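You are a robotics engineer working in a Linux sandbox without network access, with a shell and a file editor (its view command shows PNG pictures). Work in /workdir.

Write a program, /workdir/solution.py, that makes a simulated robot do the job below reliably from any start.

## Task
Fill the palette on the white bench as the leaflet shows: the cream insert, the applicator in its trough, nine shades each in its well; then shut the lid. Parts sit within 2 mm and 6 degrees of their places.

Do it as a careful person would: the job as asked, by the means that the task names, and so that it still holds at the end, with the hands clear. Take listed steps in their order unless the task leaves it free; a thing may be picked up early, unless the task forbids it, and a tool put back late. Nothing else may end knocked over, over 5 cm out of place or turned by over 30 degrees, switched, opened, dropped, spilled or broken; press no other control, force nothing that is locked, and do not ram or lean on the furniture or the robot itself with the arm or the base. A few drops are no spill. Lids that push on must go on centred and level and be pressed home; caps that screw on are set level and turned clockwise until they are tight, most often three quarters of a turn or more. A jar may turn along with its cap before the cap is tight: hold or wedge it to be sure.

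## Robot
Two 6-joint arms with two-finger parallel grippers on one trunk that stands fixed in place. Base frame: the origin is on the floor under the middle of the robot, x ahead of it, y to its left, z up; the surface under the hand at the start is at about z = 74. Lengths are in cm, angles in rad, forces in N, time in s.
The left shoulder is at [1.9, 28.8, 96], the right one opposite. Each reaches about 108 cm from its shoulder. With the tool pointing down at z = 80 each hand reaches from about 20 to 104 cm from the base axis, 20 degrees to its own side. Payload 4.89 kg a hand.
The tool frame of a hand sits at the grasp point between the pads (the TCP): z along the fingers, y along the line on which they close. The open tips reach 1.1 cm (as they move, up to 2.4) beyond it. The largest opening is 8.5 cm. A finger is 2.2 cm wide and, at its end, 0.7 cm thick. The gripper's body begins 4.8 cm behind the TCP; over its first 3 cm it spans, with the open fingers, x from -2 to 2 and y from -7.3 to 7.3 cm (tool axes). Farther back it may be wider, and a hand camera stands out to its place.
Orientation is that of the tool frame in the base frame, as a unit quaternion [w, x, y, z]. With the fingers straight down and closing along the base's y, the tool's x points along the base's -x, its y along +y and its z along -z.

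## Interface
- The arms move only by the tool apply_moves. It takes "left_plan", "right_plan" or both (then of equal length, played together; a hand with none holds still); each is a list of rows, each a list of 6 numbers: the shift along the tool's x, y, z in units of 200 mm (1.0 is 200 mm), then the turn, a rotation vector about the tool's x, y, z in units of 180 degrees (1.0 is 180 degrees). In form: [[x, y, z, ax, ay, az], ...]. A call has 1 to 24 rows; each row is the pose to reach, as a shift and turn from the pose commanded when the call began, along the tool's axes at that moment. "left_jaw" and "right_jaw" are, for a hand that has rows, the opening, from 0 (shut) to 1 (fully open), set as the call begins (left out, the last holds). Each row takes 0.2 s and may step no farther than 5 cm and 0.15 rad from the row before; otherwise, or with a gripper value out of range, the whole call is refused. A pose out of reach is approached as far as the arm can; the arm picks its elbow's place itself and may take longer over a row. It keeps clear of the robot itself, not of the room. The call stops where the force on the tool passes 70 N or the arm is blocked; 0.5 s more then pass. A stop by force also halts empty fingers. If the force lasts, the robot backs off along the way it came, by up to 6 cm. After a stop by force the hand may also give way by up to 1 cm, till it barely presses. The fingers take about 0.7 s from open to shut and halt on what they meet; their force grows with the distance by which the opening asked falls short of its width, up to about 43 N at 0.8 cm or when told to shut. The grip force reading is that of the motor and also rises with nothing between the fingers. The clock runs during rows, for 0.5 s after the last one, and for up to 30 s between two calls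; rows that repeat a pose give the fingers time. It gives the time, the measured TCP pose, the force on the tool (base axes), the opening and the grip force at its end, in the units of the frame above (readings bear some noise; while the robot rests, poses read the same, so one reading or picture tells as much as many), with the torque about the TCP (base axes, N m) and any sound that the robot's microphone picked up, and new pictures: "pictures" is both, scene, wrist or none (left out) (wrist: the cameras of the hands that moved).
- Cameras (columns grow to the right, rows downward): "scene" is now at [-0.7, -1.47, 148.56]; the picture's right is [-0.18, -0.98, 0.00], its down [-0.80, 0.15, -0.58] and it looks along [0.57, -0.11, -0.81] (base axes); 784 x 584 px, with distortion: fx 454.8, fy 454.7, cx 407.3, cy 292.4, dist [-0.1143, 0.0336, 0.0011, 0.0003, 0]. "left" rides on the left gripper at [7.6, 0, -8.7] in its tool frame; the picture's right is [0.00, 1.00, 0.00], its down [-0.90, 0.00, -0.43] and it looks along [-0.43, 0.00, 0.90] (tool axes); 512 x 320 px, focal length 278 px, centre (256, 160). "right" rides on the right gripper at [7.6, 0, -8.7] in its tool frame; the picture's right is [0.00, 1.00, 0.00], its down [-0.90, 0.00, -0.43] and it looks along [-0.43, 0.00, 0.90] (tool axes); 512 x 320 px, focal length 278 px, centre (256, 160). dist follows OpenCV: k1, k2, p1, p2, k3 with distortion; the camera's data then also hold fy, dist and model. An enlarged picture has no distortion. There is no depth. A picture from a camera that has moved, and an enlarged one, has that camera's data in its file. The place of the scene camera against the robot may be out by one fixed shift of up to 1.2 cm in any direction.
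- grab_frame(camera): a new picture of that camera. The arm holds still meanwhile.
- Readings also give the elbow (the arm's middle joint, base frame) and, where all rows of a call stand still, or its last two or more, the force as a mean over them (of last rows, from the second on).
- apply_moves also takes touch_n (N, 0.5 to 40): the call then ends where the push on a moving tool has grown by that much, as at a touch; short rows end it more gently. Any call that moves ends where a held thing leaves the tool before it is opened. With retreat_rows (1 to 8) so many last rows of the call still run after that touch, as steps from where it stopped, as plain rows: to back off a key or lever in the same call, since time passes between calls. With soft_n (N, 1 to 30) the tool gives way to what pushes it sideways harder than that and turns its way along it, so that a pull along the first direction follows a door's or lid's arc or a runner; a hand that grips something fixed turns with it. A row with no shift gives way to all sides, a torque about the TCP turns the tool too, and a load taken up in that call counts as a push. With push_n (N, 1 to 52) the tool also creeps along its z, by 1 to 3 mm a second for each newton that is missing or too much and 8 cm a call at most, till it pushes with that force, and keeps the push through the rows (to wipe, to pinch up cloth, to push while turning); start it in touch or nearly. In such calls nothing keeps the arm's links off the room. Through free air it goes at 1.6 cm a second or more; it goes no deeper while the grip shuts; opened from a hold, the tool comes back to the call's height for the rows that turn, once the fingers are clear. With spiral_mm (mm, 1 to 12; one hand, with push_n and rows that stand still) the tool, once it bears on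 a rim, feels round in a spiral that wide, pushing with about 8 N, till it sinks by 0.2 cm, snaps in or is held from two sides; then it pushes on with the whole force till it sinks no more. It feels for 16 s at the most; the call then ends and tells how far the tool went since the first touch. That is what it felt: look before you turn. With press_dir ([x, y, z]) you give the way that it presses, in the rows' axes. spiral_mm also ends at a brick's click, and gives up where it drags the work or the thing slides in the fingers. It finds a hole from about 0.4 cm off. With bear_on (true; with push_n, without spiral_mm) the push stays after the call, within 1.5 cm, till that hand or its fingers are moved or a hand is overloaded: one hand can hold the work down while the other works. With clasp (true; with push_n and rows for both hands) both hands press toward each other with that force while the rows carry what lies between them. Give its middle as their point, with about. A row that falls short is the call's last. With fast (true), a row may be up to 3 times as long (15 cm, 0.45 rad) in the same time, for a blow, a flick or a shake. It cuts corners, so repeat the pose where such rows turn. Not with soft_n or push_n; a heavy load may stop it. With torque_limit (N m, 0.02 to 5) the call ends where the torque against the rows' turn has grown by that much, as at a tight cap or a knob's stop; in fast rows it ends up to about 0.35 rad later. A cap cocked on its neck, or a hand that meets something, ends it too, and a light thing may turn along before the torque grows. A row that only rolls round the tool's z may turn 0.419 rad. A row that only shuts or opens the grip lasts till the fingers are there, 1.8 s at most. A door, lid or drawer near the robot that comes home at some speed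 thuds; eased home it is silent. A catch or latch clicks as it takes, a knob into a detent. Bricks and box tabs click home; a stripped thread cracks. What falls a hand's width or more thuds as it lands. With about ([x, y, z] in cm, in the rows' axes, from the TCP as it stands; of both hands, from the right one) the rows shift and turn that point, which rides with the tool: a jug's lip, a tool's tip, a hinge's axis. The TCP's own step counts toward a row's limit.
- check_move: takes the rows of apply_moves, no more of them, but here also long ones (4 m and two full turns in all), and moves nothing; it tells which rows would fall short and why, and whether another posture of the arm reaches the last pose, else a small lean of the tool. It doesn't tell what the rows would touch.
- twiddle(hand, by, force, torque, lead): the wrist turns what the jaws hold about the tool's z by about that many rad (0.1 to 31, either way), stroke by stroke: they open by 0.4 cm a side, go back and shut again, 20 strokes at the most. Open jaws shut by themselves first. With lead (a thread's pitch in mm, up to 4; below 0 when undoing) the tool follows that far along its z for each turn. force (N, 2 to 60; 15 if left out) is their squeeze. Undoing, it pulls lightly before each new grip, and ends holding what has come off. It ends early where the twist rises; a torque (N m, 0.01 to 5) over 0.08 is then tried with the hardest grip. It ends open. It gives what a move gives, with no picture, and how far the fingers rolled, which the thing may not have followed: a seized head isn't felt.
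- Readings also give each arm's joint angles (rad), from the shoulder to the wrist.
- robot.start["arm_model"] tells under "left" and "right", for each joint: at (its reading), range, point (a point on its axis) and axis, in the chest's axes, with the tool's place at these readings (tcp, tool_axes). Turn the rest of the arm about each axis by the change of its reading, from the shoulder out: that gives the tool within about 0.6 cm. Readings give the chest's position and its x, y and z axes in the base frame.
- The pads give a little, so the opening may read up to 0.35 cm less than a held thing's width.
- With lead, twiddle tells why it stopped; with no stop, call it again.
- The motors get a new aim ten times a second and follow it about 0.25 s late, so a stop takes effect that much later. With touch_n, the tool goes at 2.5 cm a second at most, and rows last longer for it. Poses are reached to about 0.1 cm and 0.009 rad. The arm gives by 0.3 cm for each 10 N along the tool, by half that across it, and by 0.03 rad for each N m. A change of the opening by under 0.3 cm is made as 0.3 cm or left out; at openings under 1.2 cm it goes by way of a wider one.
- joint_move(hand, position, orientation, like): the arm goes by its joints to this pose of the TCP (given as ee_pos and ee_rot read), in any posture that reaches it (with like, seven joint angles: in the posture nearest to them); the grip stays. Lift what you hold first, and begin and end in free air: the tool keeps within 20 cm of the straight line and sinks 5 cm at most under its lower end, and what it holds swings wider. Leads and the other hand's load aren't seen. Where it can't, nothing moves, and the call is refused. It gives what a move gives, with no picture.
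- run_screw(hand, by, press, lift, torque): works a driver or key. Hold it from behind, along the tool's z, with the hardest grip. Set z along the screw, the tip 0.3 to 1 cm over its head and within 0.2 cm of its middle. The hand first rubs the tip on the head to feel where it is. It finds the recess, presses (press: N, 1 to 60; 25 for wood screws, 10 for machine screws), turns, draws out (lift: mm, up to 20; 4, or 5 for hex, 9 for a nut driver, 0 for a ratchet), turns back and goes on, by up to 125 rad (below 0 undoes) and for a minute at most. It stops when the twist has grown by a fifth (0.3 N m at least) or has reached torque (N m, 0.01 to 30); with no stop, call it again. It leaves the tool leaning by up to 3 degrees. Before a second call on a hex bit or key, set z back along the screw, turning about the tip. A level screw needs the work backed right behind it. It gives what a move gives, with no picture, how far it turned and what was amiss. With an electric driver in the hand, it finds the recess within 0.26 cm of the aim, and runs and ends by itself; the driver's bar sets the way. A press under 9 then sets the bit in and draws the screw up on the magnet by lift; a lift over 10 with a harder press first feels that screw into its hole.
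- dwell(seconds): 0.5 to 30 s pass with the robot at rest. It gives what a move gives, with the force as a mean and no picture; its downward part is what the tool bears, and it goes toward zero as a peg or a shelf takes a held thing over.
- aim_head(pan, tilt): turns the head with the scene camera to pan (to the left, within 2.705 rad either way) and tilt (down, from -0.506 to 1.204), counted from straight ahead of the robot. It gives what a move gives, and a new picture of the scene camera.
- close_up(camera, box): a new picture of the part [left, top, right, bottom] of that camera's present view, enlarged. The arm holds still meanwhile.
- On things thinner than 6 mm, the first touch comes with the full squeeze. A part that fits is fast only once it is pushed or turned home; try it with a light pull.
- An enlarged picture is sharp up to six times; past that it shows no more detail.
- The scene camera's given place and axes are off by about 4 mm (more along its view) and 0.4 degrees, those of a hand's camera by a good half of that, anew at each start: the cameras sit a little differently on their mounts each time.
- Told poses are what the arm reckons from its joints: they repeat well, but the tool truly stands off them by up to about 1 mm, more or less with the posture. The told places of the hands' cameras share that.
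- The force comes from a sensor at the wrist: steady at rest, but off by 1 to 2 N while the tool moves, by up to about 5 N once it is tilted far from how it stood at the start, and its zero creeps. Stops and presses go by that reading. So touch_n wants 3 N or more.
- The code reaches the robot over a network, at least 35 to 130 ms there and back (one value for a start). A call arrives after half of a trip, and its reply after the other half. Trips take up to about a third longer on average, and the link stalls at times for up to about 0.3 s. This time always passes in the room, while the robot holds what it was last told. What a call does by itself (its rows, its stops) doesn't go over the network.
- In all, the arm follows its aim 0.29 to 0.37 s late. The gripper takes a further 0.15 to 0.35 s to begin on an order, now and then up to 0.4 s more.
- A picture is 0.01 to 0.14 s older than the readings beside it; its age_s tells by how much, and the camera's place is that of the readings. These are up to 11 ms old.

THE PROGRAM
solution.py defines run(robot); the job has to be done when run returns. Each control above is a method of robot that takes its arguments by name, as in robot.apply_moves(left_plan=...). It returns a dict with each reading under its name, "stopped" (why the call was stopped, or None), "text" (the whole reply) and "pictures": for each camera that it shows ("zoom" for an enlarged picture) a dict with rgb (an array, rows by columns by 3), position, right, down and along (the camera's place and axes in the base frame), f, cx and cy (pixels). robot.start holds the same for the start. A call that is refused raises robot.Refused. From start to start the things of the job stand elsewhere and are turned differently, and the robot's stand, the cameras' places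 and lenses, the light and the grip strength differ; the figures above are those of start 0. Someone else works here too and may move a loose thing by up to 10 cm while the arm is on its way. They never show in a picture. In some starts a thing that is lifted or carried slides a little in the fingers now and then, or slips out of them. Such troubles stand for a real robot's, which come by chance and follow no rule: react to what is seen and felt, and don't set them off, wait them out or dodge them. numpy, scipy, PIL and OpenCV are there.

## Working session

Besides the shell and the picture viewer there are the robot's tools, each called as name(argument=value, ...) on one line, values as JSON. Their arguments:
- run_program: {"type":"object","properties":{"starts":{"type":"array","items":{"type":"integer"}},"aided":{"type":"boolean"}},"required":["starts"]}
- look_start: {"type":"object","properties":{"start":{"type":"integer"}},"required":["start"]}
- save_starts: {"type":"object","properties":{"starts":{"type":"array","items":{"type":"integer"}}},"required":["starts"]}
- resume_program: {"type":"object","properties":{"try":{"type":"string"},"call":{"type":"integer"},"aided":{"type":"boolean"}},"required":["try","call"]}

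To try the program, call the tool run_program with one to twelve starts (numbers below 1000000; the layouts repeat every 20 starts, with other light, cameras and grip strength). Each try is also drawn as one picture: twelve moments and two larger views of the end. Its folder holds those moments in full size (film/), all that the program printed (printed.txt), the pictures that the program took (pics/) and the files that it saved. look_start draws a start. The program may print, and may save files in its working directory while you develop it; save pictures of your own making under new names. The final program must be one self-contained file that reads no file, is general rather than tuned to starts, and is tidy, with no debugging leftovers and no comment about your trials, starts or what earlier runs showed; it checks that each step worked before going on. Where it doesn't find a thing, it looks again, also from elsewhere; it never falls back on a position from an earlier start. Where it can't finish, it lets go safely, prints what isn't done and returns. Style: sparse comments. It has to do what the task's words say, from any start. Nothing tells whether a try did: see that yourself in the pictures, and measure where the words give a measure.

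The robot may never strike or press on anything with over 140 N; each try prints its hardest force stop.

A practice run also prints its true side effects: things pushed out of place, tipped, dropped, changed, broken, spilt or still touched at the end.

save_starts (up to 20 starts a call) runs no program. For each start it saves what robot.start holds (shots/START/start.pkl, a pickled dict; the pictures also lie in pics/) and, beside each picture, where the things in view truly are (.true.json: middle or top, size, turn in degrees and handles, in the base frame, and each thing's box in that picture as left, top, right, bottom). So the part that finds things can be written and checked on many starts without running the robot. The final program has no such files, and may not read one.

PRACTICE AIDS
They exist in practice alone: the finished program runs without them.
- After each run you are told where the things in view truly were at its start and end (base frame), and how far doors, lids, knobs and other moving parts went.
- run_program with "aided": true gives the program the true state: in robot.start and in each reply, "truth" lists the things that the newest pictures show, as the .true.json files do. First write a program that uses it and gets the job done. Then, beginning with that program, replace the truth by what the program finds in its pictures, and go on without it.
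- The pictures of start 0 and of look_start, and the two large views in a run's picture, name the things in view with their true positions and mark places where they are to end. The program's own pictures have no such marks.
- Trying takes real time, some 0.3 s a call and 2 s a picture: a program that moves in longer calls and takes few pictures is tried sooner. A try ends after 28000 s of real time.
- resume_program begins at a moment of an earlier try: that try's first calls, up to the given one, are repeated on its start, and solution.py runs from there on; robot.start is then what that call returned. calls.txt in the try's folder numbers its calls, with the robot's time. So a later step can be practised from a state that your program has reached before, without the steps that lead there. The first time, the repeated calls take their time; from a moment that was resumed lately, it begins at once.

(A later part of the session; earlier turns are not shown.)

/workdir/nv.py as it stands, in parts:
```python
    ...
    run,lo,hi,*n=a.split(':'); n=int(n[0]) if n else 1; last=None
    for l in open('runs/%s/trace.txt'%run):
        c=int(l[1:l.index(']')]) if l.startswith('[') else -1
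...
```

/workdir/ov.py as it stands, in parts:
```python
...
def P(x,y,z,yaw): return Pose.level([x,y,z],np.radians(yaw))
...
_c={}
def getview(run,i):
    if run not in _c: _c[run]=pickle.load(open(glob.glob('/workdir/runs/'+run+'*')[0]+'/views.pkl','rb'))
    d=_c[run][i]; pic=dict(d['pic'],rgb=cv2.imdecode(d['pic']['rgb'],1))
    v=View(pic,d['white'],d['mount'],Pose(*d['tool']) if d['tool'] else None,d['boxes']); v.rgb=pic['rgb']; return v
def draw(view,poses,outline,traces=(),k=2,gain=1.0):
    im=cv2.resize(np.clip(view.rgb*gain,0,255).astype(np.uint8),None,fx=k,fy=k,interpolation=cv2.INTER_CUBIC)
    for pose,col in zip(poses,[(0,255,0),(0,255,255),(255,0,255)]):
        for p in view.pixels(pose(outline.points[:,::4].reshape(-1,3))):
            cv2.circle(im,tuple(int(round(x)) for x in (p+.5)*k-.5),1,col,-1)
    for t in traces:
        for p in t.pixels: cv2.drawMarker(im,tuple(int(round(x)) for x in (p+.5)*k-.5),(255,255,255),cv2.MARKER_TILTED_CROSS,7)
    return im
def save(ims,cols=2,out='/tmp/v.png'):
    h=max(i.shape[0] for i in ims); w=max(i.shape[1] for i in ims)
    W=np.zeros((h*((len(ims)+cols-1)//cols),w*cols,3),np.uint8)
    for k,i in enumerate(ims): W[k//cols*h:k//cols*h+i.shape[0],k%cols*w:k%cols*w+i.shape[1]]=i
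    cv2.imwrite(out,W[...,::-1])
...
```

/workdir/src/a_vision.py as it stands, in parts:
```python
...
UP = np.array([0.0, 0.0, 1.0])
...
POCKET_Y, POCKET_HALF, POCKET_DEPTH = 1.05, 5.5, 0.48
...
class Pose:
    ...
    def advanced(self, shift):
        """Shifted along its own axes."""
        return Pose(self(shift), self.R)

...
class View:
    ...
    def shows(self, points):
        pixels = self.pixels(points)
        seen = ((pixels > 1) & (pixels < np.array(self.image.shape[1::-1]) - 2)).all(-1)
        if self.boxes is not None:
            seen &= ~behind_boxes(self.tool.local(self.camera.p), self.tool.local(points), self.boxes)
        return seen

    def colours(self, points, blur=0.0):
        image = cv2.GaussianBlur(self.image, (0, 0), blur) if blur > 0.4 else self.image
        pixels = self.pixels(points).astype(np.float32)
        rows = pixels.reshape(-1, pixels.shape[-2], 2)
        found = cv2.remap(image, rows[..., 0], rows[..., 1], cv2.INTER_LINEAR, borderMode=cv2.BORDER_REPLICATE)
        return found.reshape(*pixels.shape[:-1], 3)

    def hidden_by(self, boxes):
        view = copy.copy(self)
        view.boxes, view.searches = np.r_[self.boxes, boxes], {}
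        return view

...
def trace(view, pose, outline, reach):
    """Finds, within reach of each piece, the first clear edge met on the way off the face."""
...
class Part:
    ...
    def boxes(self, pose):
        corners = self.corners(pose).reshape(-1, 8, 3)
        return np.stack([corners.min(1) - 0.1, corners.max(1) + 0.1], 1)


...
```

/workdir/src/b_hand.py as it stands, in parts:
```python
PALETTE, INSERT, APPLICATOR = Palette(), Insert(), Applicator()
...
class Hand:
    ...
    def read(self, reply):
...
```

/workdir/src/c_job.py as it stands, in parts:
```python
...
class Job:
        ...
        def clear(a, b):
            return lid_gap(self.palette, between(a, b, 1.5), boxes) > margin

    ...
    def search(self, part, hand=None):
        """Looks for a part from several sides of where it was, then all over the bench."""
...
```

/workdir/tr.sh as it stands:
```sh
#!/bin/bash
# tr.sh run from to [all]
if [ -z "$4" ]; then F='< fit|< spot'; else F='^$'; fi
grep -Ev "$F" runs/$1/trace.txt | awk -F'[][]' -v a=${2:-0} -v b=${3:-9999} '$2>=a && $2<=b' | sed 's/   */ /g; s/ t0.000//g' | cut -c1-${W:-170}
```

View /tmp/v.png

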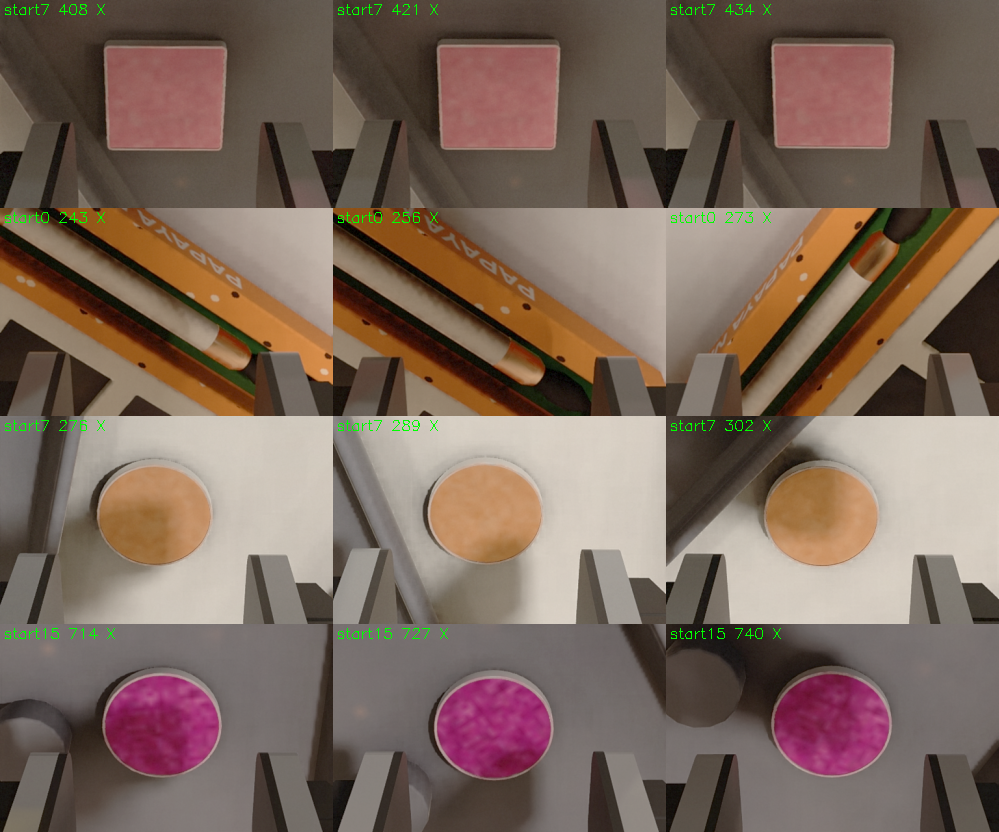

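```bash
cd /workdir && sq() { sed -E 's/\((<[^>]*> ?){2,}\)/(..)/g; s/\(0\.[0-9. ]*\) 0\.[0-9]* 0\.[0-9]*//'; }; W=2000 ./tr.sh 031_start0 197 243 | sq | cut -c1-170 | head -22; echo; W=2000 ./tr.sh 031_start3 235 270 | sq | cut -c1-170 | head -16; echo;  W=2000 ./tr.sh 031_start9 134 182 | sq | cut -c1-170 | grep -v "locate" | head -20; echo; python3 sm.py 031_start3 | head -1 | sed 's/.*pink/pink/'
```

```text
[197] DROP ivory 7/13 at [48.7 8.2 75.1] tilt 24 pal [-14.5 -9. ] hand <51.41 -3.14 78.94 y-29.2 t0.004>
[198] < put_in left ivory <0.00 0.06 -1.67 y0.0 t0.007> -> None
[198] > locate left ivory -0.51 True
[205] < measure ivory (V65 V66 V67) (..) -> (<47.49 -5.62 75.63 y54.6 t0.321> 0.57)
[205] < locate -> (V65 V66 V67)
[208] < measure ivory (V65 V66 V67 V68) (<47.49 -5.62 75.63 y54.6 t0.321>) -> (None 0.00)
[208] > locate left ivory -0.62 True
[215] < measure ivory (V69 V70 V71) (..) -> (<43.81 -4.31 74.87 y-3.3 t1.063> 0.62)
[215] < locate -> (V69 V70 V71)
[218] < measure ivory (V69 V70 V71 V72) (<43.81 -4.31 74.87 y-3.3 t1.063>) -> (None 0.00)
[218] > locate left ivory -0.06 True
[225] < measure ivory (V73 V74 V75) (..) -> (<42.64 -5.98 74.43 y-5.0 t0.701> 0.67)
[225] < locate -> (V73 V74 V75)
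[230] < feel_to left <43.04 -6.59 76.02 y-5.0 t0.600> -> True
[230] < grip left ivory <42.64 -5.98 74.43 y-5.0 t0.701> <43.04 -6.59 76.02 y-5.0 t0.600> 0.27 -> None
[230] > locate left ivory -0.09 True
[238] < measure ivory (V77 V78 V79) (..) -> (<43.80 -4.05 75.04 y0.0 t1.134> 0.71)
[238] < locate -> (V77 V78 V79)
[241] < measure ivory (V77 V78 V79 V80) (<43.80 -4.05 75.04 y0.0 t1.134>) -> (<43.82 -4.10 74.79 y1.1 t1.096> 0.75)
[241] < on_perch left ivory V80 <43.82 -4.10 74.79 y1.1 t1.096> -> <43.82 -4.10 74.79 y1.1 t1.096>
[243] < feel_to left <43.29 -3.98 76.46 y1.1 t0.600> -> True
[243] < grip left ivory <43.82 -4.10 74.79 y1.1 t1.096> <43.29 -3.98 76.46 y1.1 t0.600> 0.27 -> None

[235] DROP peach 1/10 at [ 50.8 -20.8 74.6] tilt 0 pal [ 4.6 -19.8] hand <50.94 -10.58 78.98 y-5.6 t0.004>
[236] < put_in right peach <-0.04 0.07 -1.63 y0.0 t0.006> -> None
[236] > locate right peach 0.69 True
[243] < measure peach (V68 V69 V70) (..) -> (<48.25 -7.06 74.75 y-3.7 t1.168> 0.62)
[243] < locate -> (V68 V69 V70)
[248] < feel_to right <48.42 -6.53 76.43 y86.3 t0.600> -> True
[248] < grip right peach <48.25 -7.06 74.75 y-3.7 t1.168> <48.42 -6.53 76.43 y86.3 t0.600> 0.27 -> None
[248] > locate right peach 1.51 True
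[256] < measure peach (V72 V73 V74) (..) -> (<45.32 -5.48 74.36 y-16.5 t1.015> 0.66)
[256] < locate -> (V72 V73 V74)
[261] < feel_to right <45.30 -4.73 75.91 y28.5 t0.600> -> True
[261] < grip right peach <45.32 -5.48 74.36 y-16.5 t1.015> <45.30 -4.73 75.91 y28.5 t0.600> 0.27 -> None
[261] > locate right peach 0.50 True
[269] < measure peach (V76 V77 V78) (..) -> (<48.39 -7.03 74.56 y-2.3 t1.178> 0.72)
[269] < locate -> (V76 V77 V78)

[134] DROP peach 1/10 at [ 53.3 -29.1 75.8] tilt 0 pal [ 4.9 -18.3] hand <53.15 -20.36 79.02 y-6.1 t0.003>
[135] < put_in right peach <-0.03 -0.08 -1.71 y-0.0> -> None
[142] < measure peach (V41 V42 V43) (..) -> (<50.11 -16.66 75.08 y6.4 t1.346> 0.69)
[146] < measure peach (V41 V42 V43 V44) (<50.11 -16.66 75.08 y6.4 t1.346>) -> (<50.04 -16.67 75.30 y7.2 t1.429> 0.56)
[153] < measure peach (V45 V46 V47) (..) -> (<47.69 -16.04 74.39 y-3.8 t1.167> 0.53)
[153] > search peach right
[155] < search -> None
[161] < measure peach (V49 V50 V51) (..) -> (<53.20 -29.16 76.02 y0.0 t0.003> 1.00)
[164] < measure peach (V49 V50 V51 V52) (<53.20 -29.16 76.02 y0.0 t0.003>) -> (<53.19 -29.16 76.05 y0.1 t0.018> 1.00)
[164] < on_perch right peach V52 <53.19 -29.16 76.05 y0.1 t0.018> -> <53.19 -29.16 76.05 y0.1 t0.018>
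[166] < feel_to right <53.19 -29.09 77.74 y0.1> -> False
[167] jaw 2.20 -> 2.21 0.10 lift 2.10 <53.19 -29.03 77.77 y0.1 t0.006>
[168] jaw 3.40 -> 3.40 0.10 lift 0.50 <53.21 -29.14 77.75 y0.1 t0.006>
[168] < grip right peach <53.19 -29.16 76.05 y0.1 t0.018> <53.19 -29.09 77.74 y0.1> 0.27 -> None
[176] < measure peach (V53 V54 V55) (..) -> (<52.98 -29.19 75.99 y-0.0 t0.002> 1.00)
[179] < measure peach (V53 V54 V55 V56) (<52.98 -29.19 75.99 y-0.0 t0.002>) -> (<52.96 -29.20 76.03 y0.0 t0.020> 1.00)
[179] < on_perch right peach V56 <52.96 -29.20 76.03 y0.0 t0.020> -> <52.96 -29.20 76.03 y0.0 t0.020>
[181] < feel_to right <52.93 -29.13 77.72 y30.0> -> False
[182] jaw 2.20 -> 2.25 0.60 lift 1.20 <52.93 -29.17 77.66 y29.9 t0.007>

pink:
```

```bash
cd /workdir && sq() { sed -E 's/\((<[^>]*> ?){2,}\)/(..)/g; s/\(0\.[0-9. ]*\) 0\.[0-9]* 0\.[0-9]*//'; }; for a in "10 247 285" "15 365 395" "15 581 650" "10 326 400"; do set -- $a; W=2000 ./tr.sh 031_start$1 $2 $3 | sq | grep -E "DROP|< measure|< grip|jaw|!!" | cut -c1-130 | head -9; echo; done; grep -E "spot|measure" runs/031_start10/trace.txt | awk -F'[][]' '$2>584 && $2<600' | cut -c1-90 | grep -o "V[0-9]*" | uniq | tr '\n' ' ';  grep -E "spot|measure" runs/031_start15/trace.txt | awk -F'[][]' '$2>804 && $2<830' | cut -c1-90 | grep -o "V[0-9]*" | uniq | tr '\n' ' '
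```

```text
[247] DROP ivory 7/15 at [51.6 18.8 74.9] tilt 33 pal [15.8 2.6] hand <54.00 11.11 78.92 y13.6 t0.002>
[255] < measure ivory (V76 V77 V78) () -> (None 0.00)
[267] < measure ivory (V82 V83 V84) (..) -> (<51.49 18.77 74.95 y84.0 t0.608> 0.96)
[270] < measure ivory (V82 V83 V84 V85) (<51.49 18.77 74.95 y84.0 t0.608>) -> (<51.49 18.78 74.96 y84.0 t0.604> 0.92)
[274] jaw 2.20 -> 2.57 18.00 lift -0.50 <51.44 17.98 76.94 y-95.9 t0.597>
[274] < grip left ivory <51.49 18.78 74.96 y84.0 t0.604> <51.44 18.24 76.64 y-96.0 t0.600> 0.27 -> <0.45 0.03 -2.09 y0.0 t0.007>

[365] DROP lemon 0/8 at [ 53.2 -23. 75.1] tilt 16 pal [ 16.8 -12.7] hand <57.61 -14.24 79.04 y12.6 t0.004>
[373] < measure lemon (V108 V109 V110) () -> (None 0.00)
[381] < measure lemon (V112 V113 V114) (..) -> (<53.22 -22.86 75.25 y32.3 t0.285> 1.00)
[384] < measure lemon (V112 V113 V114 V115) (<53.22 -22.86 75.25 y32.3 t0.285>) -> (<53.22 -22.86 75.28 y32.3 t0.288> 1.00)
[388] jaw 2.20 -> 2.56 17.90 lift 1.10 <53.40 -22.68 77.35 y-57.7 t0.285>
[388] < grip right lemon <53.22 -22.86 75.28 y32.3 t0.288> <53.43 -22.74 77.00 y-57.7 t0.288> 0.27 -> <-0.40 0.07 -2.04 y0.0 t0.00

[581] DROP lilac 10/12 at [53.6 4.4 74.8] tilt 27 pal [-7.3 0.3] hand <52.95 -0.20 78.99 y27.1 t0.002>
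[589] < measure lilac (V169 V170 V171) (<53.08 -0.50 75.13 y-63.1>)  -> (None 0.00)
[589] < measure lilac (V169 V170 V171) ()  -> (None 0.00)
[595] < measure lilac (V172 V173 V174) (..) -> (<53.72 4.40 75.02 y33.8 t0.457> 0.95)
[598] < measure lilac (V172 V173 V174 V175) (<53.72 4.40 75.02 y33.8 t0.457>) -> (<53.72 4.40 75.00 y33.5 t0.455> 0.95)
[602] jaw 2.20 -> 2.16 0.00 lift 0.70 <53.58 4.81 77.14 y-56.4 t0.451>
[603] jaw 3.40 -> 3.36 0.10 lift 0.60 <53.57 4.81 77.14 y-56.4 t0.451>
[603] < grip left lilac <53.72 4.40 75.00 y33.5 t0.455> <53.66 4.71 76.74 y-56.5 t0.455> 0.27 -> None
[611] < measure lilac (V176 V177 V178) (..) -> (<53.62 4.42 74.51 y28.1 t0.097> 1.00)

[326] DROP peach 11/13 at [56.3 -0.3 75.3] tilt 0 pal [-3.7 4.9] hand <55.36 3.29 79.04 y21.0>
[334] < measure peach (V99 V100 V101) (<55.48 3.39 75.06 y110.5>)  -> (<55.29 3.43 75.15 y110.7 t0.189> 0.50)
[334] < measure peach (V99 V100 V101) ()  -> (None 0.00)
[340] < measure peach (V102 V103 V104) (..) -> (<56.32 -0.24 75.49 y-0.3 t0.007> 1.00)
[343] < measure peach (V102 V103 V104 V105) (<56.32 -0.24 75.49 y-0.3 t0.007>) -> (<56.32 -0.24 75.50 y-0.3 t0.010> 1.00)
[347] jaw 2.20 -> 2.19 0.50 lift 9.40 <56.39 -0.28 77.79 y59.7 t0.002>
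[348] jaw 3.40 -> 3.40 1.00 lift 3.00 <56.39 -0.30 77.64 y59.7 t0.004>
[348] < grip right peach <56.32 -0.24 75.50 y-0.3 t0.010> <56.35 -0.26 77.19 y59.7> 0.27 -> None
[356] < measure peach (V106 V107 V108) (..) -> (<56.86 -0.51 75.50 y-0.2 t0.009> 1.00)

V171 V172 V173 V171 V172 V173 V174 V175 V176 V240 V241 V242 V240 V241 V242 V240 V241 V242 V243 V244 V245 V243 V244 V245 V246 V247 V248 V249 
```

```bash
cd /workdir && cat > cl.py <<'EOF'
from ov import *
from ov import _c
import re
PO=r'<(\S+) (\S+) (\S+) y([-\d.]+)(?: t([\d.]+))?>'
def slopes(view, point):
    density=view.density(point)
    image=np.log(cv2.GaussianBlur(view.image,(0,0),0.07*density)+12)
    v=copy.copy(view); v.image=(np.linalg.norm(np.gradient(image,axis=(0,1)),axis=(0,3))*density)[...,None].repeat(3,-1).astype(np.float32)
    return v
ims=[]
for a in sys.argv[1:]:
    run,c0=a.split(':')
    for l in open('runs/%s/trace.txt'%run):
        if l.startswith('[') and int(l[1:l.index(']')])>=int(c0) and (m:=re.search(r'< measure +(\w+) \(V(\d+) V(\d+) V(\d+) V(\d+)\).*-> \('+PO+r' (0.9|1.0)',l)): break
    pose=P(*map(float,m.groups()[5:9])); views=[getview(run,int(m[k])) for k in (2,3,4)]
    ax=np.arange(-3.3,3.3,0.04); pts=pose.p-0.35*UP+np.stack([*np.meshgrid(-ax,-ax,indexing='ij'),np.zeros((len(ax),)*2)],-1)
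    S=np.array([np.where(v.shows(pts),slopes(v,pose.p).colours(pts)[...,0],np.nan) for v in views])
    ims.append((255*np.clip(views[1].colours(pts)/255,0,1)**0.6).astype(np.uint8))
    for x in (np.nanmean(np.minimum(S,1.5),0),np.nanmin(S,0)): ims.append(np.clip(np.nan_to_num(x)*170,0,255).astype(np.uint8)[...,None].repeat(3,-1))
    _c.clear()
save(ims,6)
EOF
python3 cl.py 031_start7:400 031_start7:270 031_start15:705 031_start10:340 031_start15:605 031_start15:380 031_start15:256 031_start15:510 031_start3:424 031_start10:265 2>&1 | grep -v -i warn
```

```text
(no output)
```

View /tmp/v.png

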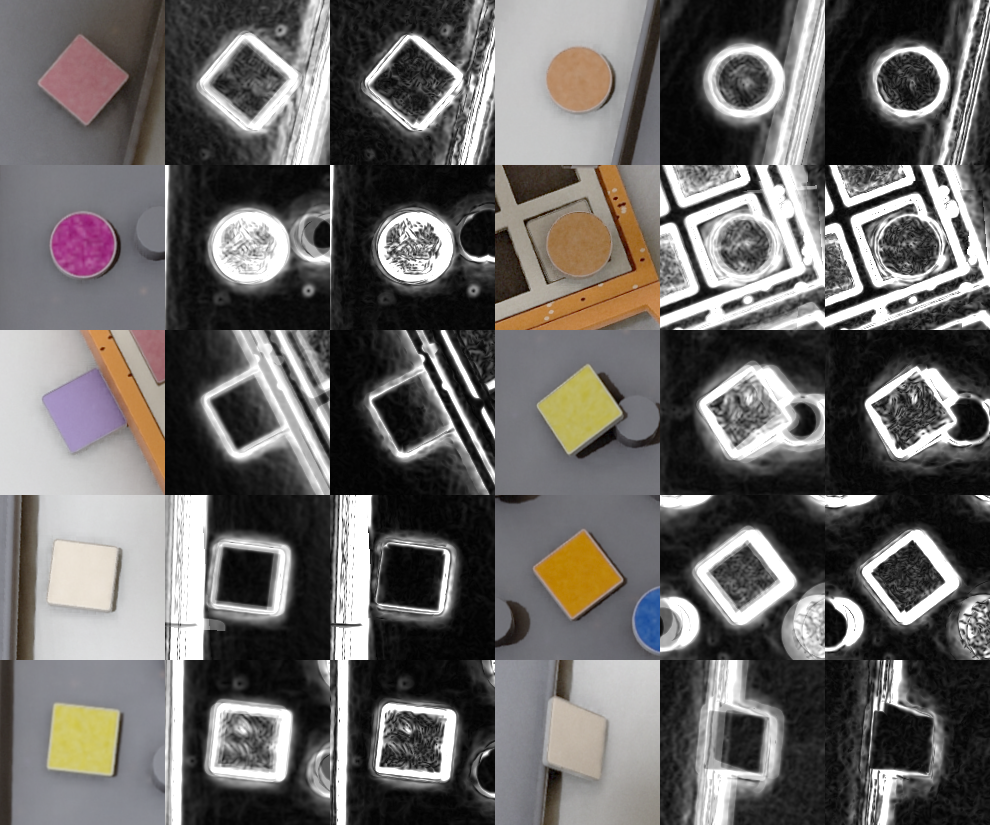

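```bash
cd /workdir && cat > /tmp/t.py <<'EOF'
from ov import *
from ov import _c
ims=[]
for run,ids in (('031_start10',(171,174,175)),('031_start15',(243,246,247))):
    for i in ids: ims.append(cv2.resize(getview(run,i).rgb,None,fx=0.7,fy=0.7,interpolation=cv2.INTER_AREA))
    _c.clear()
save(ims,3)
EOF
PYTHONPATH=. python3 /tmp/t.py
```

```text
Traceback (most recent call last):
  File "/tmp/t.py", line 1, in <module>
    from ov import *
  File "/workdir/ov.py", line 1, in <module>
    import pickle, cv2, numpy as np, glob, sys
ModuleNotFoundError: No module named 'cv2'
```

View /tmp/v.png

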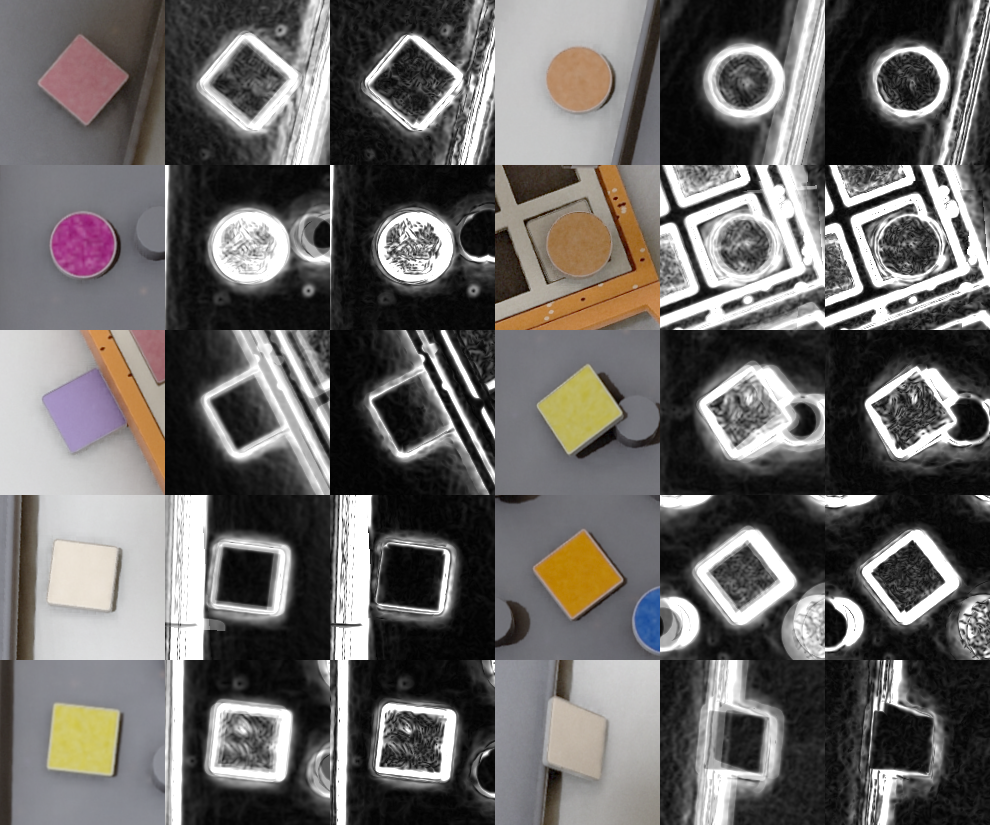

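```bash
cd /workdir && cat > t.py <<'EOF'
from ov import *
from ov import _c
ims=[]
for run,ids in (('031_start10',(171,174,175)),('031_start15',(243,246,247))):
    for i in ids: ims.append(cv2.resize(getview(run,i).rgb,None,fx=0.7,fy=0.7,interpolation=cv2.INTER_AREA))
    _c.clear()
save(ims,3)
EOF
python3 t.py
```

```text
(no output)
```

View /tmp/v.png

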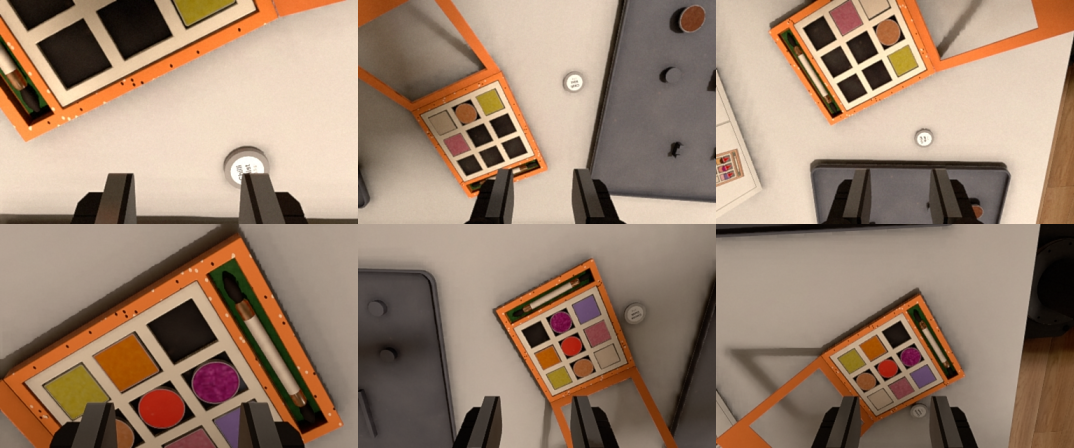

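```bash
cd /workdir && sq() { sed -E 's/\((<[^>]*> ?){2,}\)/(..)/g; s/\(0\.[0-9. ]*\) 0\.[0-9]* 0\.[0-9]*//'; }; for a in "10 40 92" "15 40 150"; do set -- $a; W=2000 ./tr.sh 031_start$1 $2 $3 | sq | grep -E "DROP|< measure |< grip|jaw|!!|TRUE|< check|feel" | cut -c1-140 | head -28; echo; done
```

```text
[40] DROP insert 7/22 at [ 62.5 -17.2 75.2] tilt 5 pal [-21.7 5.1] hand <62.26 -13.30 78.82 y-18.3 t0.007>
[48] < measure insert (V15 V16 V17) (..) -> (<62.57 -17.15 75.38 y51.9 t0.084> 1.00)
[51] < measure insert (V15 V16 V17 V18) (<62.57 -17.15 75.38 y51.9 t0.084>) -> (<62.58 -17.14 75.37 y51.8 t0.083> 1.00)
[53] < feel_to right <62.58 -17.27 76.93 y-38.2 t0.083> -> False
[54] jaw 3.65 -> 4.05 17.50 lift 4.70 <62.63 -17.23 77.19 y-38.0 t0.087>
[54] < grip right insert <62.58 -17.14 75.37 y51.8 t0.083> <62.58 -17.27 76.93 y-38.2 t0.083> 0.27 -> <-0.01 0.00 -1.82 y0.0 t0.008>
[60] TRUE held insert [ 0.028 -0.069 -1.83 ] tilt 1 est <0.13 0.04 -1.81 y-0.1 t0.007>
[65] < feel_to right <58.52 4.41 77.52 y20.7 t0.001> 0.15 -> False
[73] TRUE held insert [ 0.025 0.008 -1.83 ] tilt 0 est <0.10 0.04 -1.80 y-0.1 t0.008>
[80] TRUE held insert [ 0.046 -0.021 -1.78 ] tilt 0 est <0.12 0.04 -1.78 y-0.2 t0.008>
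[82] < feel_to right <58.85 4.51 76.94 y20.8 t0.001> 0.10 -> True
[83] jaw 4.50 -> 4.49 0.10 lift -0.10 <58.87 4.53 77.32 y20.7 t0.006>
[91] < measure insert (V26 V27 V28) (<58.65 4.48 75.01 y110.6>)  -> (<58.43 4.38 75.28 y110.7 t0.043> 0.65)
[91] < measure insert (V26 V27 V28) (..)  -> (<58.96 4.58 75.31 y20.7 t0.043> 1.00)
[91] < check right insert (V26 V27 V28) -> <58.96 4.58 75.31 y20.7 t0.043>

[40] DROP insert 0/11 at [ 67.8 -31.8 75.4] tilt 0 pal [31.3 -3.8] hand <64.28 -21.27 78.89 y66.2 t0.002>
[48] < measure insert (V15 V16 V17) (..) -> (<68.26 -24.88 75.65 y86.9 t0.006> 0.35)
[56] < measure insert (V19 V20 V21) (..) -> (<67.91 -31.69 75.62 y86.9 t0.003> 1.00)
[59] < measure insert (V19 V20 V21 V22) (<67.91 -31.69 75.62 y86.9 t0.003>) -> (<67.90 -31.68 75.62 y86.9 t0.002> 1.00)
[61] < feel_to right <67.86 -31.67 77.19 y86.9> -> True
[63] !! stopped in row 1 (right hand): the held thing left the tool; the commanded pose is now the measured one
[63] jaw 3.65 -> 3.64 0.10 lift 1.90 <67.91 -31.74 77.89 y87.2 t0.003>
[64] jaw 5.20 -> 5.24 0.20 lift 0.10 <67.91 -31.74 77.90 y87.2 t0.003>
[64] < grip right insert <67.86 -31.67 75.62 y86.9> <67.86 -31.67 77.19 y86.9> 0.27 -> None
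[72] < measure insert (V23 V24 V25) (..) -> (<67.71 -31.71 75.61 y87.0 t0.002> 1.00)
[76] < measure insert (V23 V24 V25 V26) (<67.71 -31.71 75.61 y87.0 t0.002>) -> (<67.70 -31.71 75.63 y87.0 t0.002> 1.00)
[78] < feel_to right <67.51 -35.11 77.20 y87.0> -> True
[80] !! stopped in row 2 (right hand): the held thing left the tool; the commanded pose is now the measured one
[80] jaw 3.65 -> 3.68 0.20 lift 0.60 <67.61 -35.09 77.87 y87.0 t0.003>
[81] jaw 5.20 -> 5.16 0.10 lift -0.30 <67.61 -35.09 77.88 y87.0 t0.003>
[81] < grip right insert <67.68 -31.71 75.63 y87.0> <67.51 -35.11 77.20 y87.0> 0.27 -> None
[89] < measure insert (V27 V28 V29) (..) -> (<67.74 -31.71 75.62 y87.2 t0.003> 1.00)
[93] < measure insert (V27 V28 V29 V30) (<67.74 -31.71 75.62 y87.2 t0.003>) -> (<67.73 -31.70 75.62 y87.2 t0.003> 1.00)
[95] < feel_to right <67.88 -28.29 77.19 y87.3> -> False
[96] jaw 3.65 -> 4.04 16.50 lift 0.80 <67.87 -28.33 77.16 y87.6 t0.003>
[96] < grip right insert <67.72 -31.68 75.62 y87.3 t0.001> <67.88 -28.29 77.19 y87.3> 0.27 -> <-3.36 0.00 -1.53 y-0.0 t0.003>
[100] TRUE held insert [-3.505 -0.026 -1.847] tilt 3 est <-3.42 0.07 -1.54 y-0.1 t0.002>
[105] < feel_to right <60.80 -0.25 77.55 y27.5 t0.002> 0.15 -> False
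[113] TRUE held insert [-3.496 -0.041 -1.785] tilt 3 est <-3.43 0.07 -1.56 y-0.0 t0.008>
[115] < feel_to right <60.79 -0.24 76.96 y27.7 t0.003> 0.10 -> False
[116] jaw 4.50 -> 4.48 0.00 lift 0.30 <60.79 -0.24 76.97 y27.8 t0.004>
[124] < measure insert (V36 V37 V38) (<57.63 -1.81 75.04 y-62.5>)  -> (<57.75 -1.78 75.31 y-62.3 t0.042> 1.00)
[124] < check right insert (V36 V37 V38) -> <57.75 -1.78 75.31 y-62.3 t0.042>
```

```bash
cd /workdir && W=170 ./tr.sh 031_start10 60 91 all | grep -E "find_place|fit \(V2[0-5]\)|settle" | sed -E 's/\(0\.[0-9. ]*\)//' | cut -c1-150 | head -40; for d in runs/029*; do awk '/find_place.*insert/ {printf "%s,%s ", substr($7,2), $8; if(++n==5) exit} END{print ""}' $d/trace.txt; done
```

```text
[61] < fit (V20) <59.63 4.85 75.19 y110.6>  -> (<59.61 4.84 75.20 y110.5> 0.96)
[61] < find_place right V20 insert -> <58.62 4.47 75.02 y110.5>
[72] settle 7 [-0.056 0.033 -0.063 -0.002 0. -0.002]
[73] < fit (V22) <58.68 4.46 75.77 y20.6 t0.005>  0.20 -> (<58.66 4.46 75.78 y20.6 t0.006> 0.99)
[74] < fit (V23) <59.61 4.84 75.19 y110.5>  -> (<59.59 4.84 75.20 y110.5> 0.68)
[74] < fit (V23) <59.61 4.84 75.19 y110.5>  -> (<59.59 4.84 75.20 y110.5> 0.68)
[74] < fit (V23) <59.93 4.96 75.19 y110.5>  -> (<59.92 4.96 75.20 y110.5> 1.00)
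[74] < fit (V23) <59.28 4.71 75.19 y110.5>  -> (<59.41 4.77 75.19 y110.5> 0.52)
[74] < fit (V23) <59.73 4.51 75.19 y110.5>  -> (<59.61 4.84 75.20 y110.5> 0.74)
[74] < fit (V23) <60.06 4.63 75.19 y110.5>  -> (<59.92 4.95 75.20 y110.4> 1.00)
[74] < fit (V23) <59.40 4.39 75.19 y110.5>  -> (<59.38 4.77 75.20 y110.6> 0.63)
[74] < fit (V23) <59.48 5.16 75.19 y110.5>  -> (<59.60 4.85 75.20 y110.6> 0.70)
[74] < fit (V23) <59.81 5.29 75.19 y110.5>  -> (<59.92 4.97 75.20 y110.6> 1.00)
[74] < fit (V23) <59.16 5.04 75.19 y110.5>  -> (<59.37 4.77 75.20 y110.7> 0.63)
[74] < find_place right V23 insert -> <58.94 4.59 75.02 y110.5>
[79] settle 5 [ 0.012 0.019 -0.013 -0.002 0. -0.003]
[80] < fit (V24) <58.93 4.58 75.73 y20.7 t0.006>  0.20 -> (<58.95 4.58 75.75 y20.6 t0.006> 0.98)
[81] < fit (V25) <59.92 4.96 75.19 y110.5>  -> (<59.91 4.95 75.20 y110.5> 1.00)
[81] < find_place right V25 insert -> <58.93 4.58 75.02 y110.5>
[91] < find_place right V26 insert -> <58.68 4.49 75.02 y110.5 t0.001>
[91] < find_place right V27 insert -> <58.62 4.48 75.02 y110.6>
[91] < find_place right V28 insert -> <58.65 4.46 75.02 y110.6 t0.001>
>,<67.00 >,<67.14 >,<67.14 >,<67.16 >,<67.17 
>,<44.91 >,<44.99 >,<44.89 >,<44.98 >,<44.98 
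>,<46.09 >,<46.29 >,<46.29 >,<46.31 >,<46.32 
>,<64.43 >,<64.48 >,<64.43 >,<64.47 >,<64.48 
>,<48.38 >,<48.40 >,<48.38 >,<48.42 >,<48.44 
>,<48.77 >,<48.79 >,<48.81 >,<48.80 >,<48.79 
>,<64.62 >,<64.94 >,<64.63 >,<64.96 >,<64.70 
>,None >,<49.54 >,<49.53 >,<49.54 >,<49.52 
```

```bash
cd /workdir && for r in 029_start11 029_start14 029_start5; do grep -E "find_place.*insert" runs/$r/trace.txt | head -6 | sed 's/   */ /g; s/< find_place//' | tr '\n' ';'; echo; done; cat > t.py <<'EOF'
from ov import *
from ov import _c
import re
PO=r'<(\S+) (\S+) (\S+) y([-\d.]+)[^>]*>'
ims=[]
for run,k in (('031_start10',0),('031_start10',1),('029_start14',0),('029_start14',1)):
    L=open('runs/%s/trace.txt'%run).read()
    m=list(re.finditer(r'in_hand +\w+ V\d+ insert .*-> '+PO+r'(?:.|\n)*?find_place +\w+ V(\d+) insert -> '+PO,L))[k]
    held=P(*map(float,m.groups()[:4])); v=getview(run,int(m[5])).hidden_by(INSERT.boxes(held))
    pal=P(*map(float,m.groups()[5:])).advanced([0,-POCKET_Y,0.18])
    t=trace(v,pal,PALETTE.outline,0.15); im=draw(v,[],PALETTE.outline,[t],k=2)
    ims.append(cv2.resize(im[:,200:824],None,fx=0.8,fy=0.8,interpolation=cv2.INTER_AREA)); _c.clear()
save(ims,2)
EOF
python3 t.py
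```

```text
[44]  right V16 insert -> <67.00 -15.88 74.97 y142.8 t0.000>;[57]  right V19 insert -> <67.14 -16.01 74.97 y142.8 t0.000>;[63]  right V21 insert -> <67.14 -16.01 74.97 y142.8 t0.000>;[72]  right V23 insert -> <67.16 -16.03 74.97 y142.8 t0.000>;[82]  right V24 insert -> <67.17 -16.01 74.97 y142.8 t0.000>;[82]  right V25 insert -> <67.11 -16.03 74.98 y142.7 t0.001>;
[59]  right V21 insert -> <46.09 -9.89 75.00 y-178.2 t0.000>;[65]  right V24 insert -> <46.29 -9.88 75.00 y-178.1 t0.000>;[74]  right V26 insert -> <46.29 -9.87 75.00 y-178.1 t0.000>;[80]  right V28 insert -> <46.31 -9.87 75.00 y-178.1 t0.000>;[90]  right V29 insert -> <46.32 -9.89 75.01 y-178.1 t0.001>;[90]  right V30 insert -> <46.31 -9.92 75.00 y-178.1 t0.000>;
[42]  right V16 insert -> <64.62 -12.68 74.95 y71.1 t0.000>;[48]  right V19 insert -> <64.94 -12.79 74.94 y71.2 t0.000>;[57]  right V21 insert -> <64.63 -12.66 74.96 y71.2 t0.002>;[64]  right V23 insert -> <64.96 -12.77 74.94 y71.2 t0.000>;[74]  right V24 insert -> <64.70 -12.72 74.95 y71.2 t0.002>;[74]  right V25 insert -> <64.67 -12.74 74.95 y71.2 t0.001>;
```

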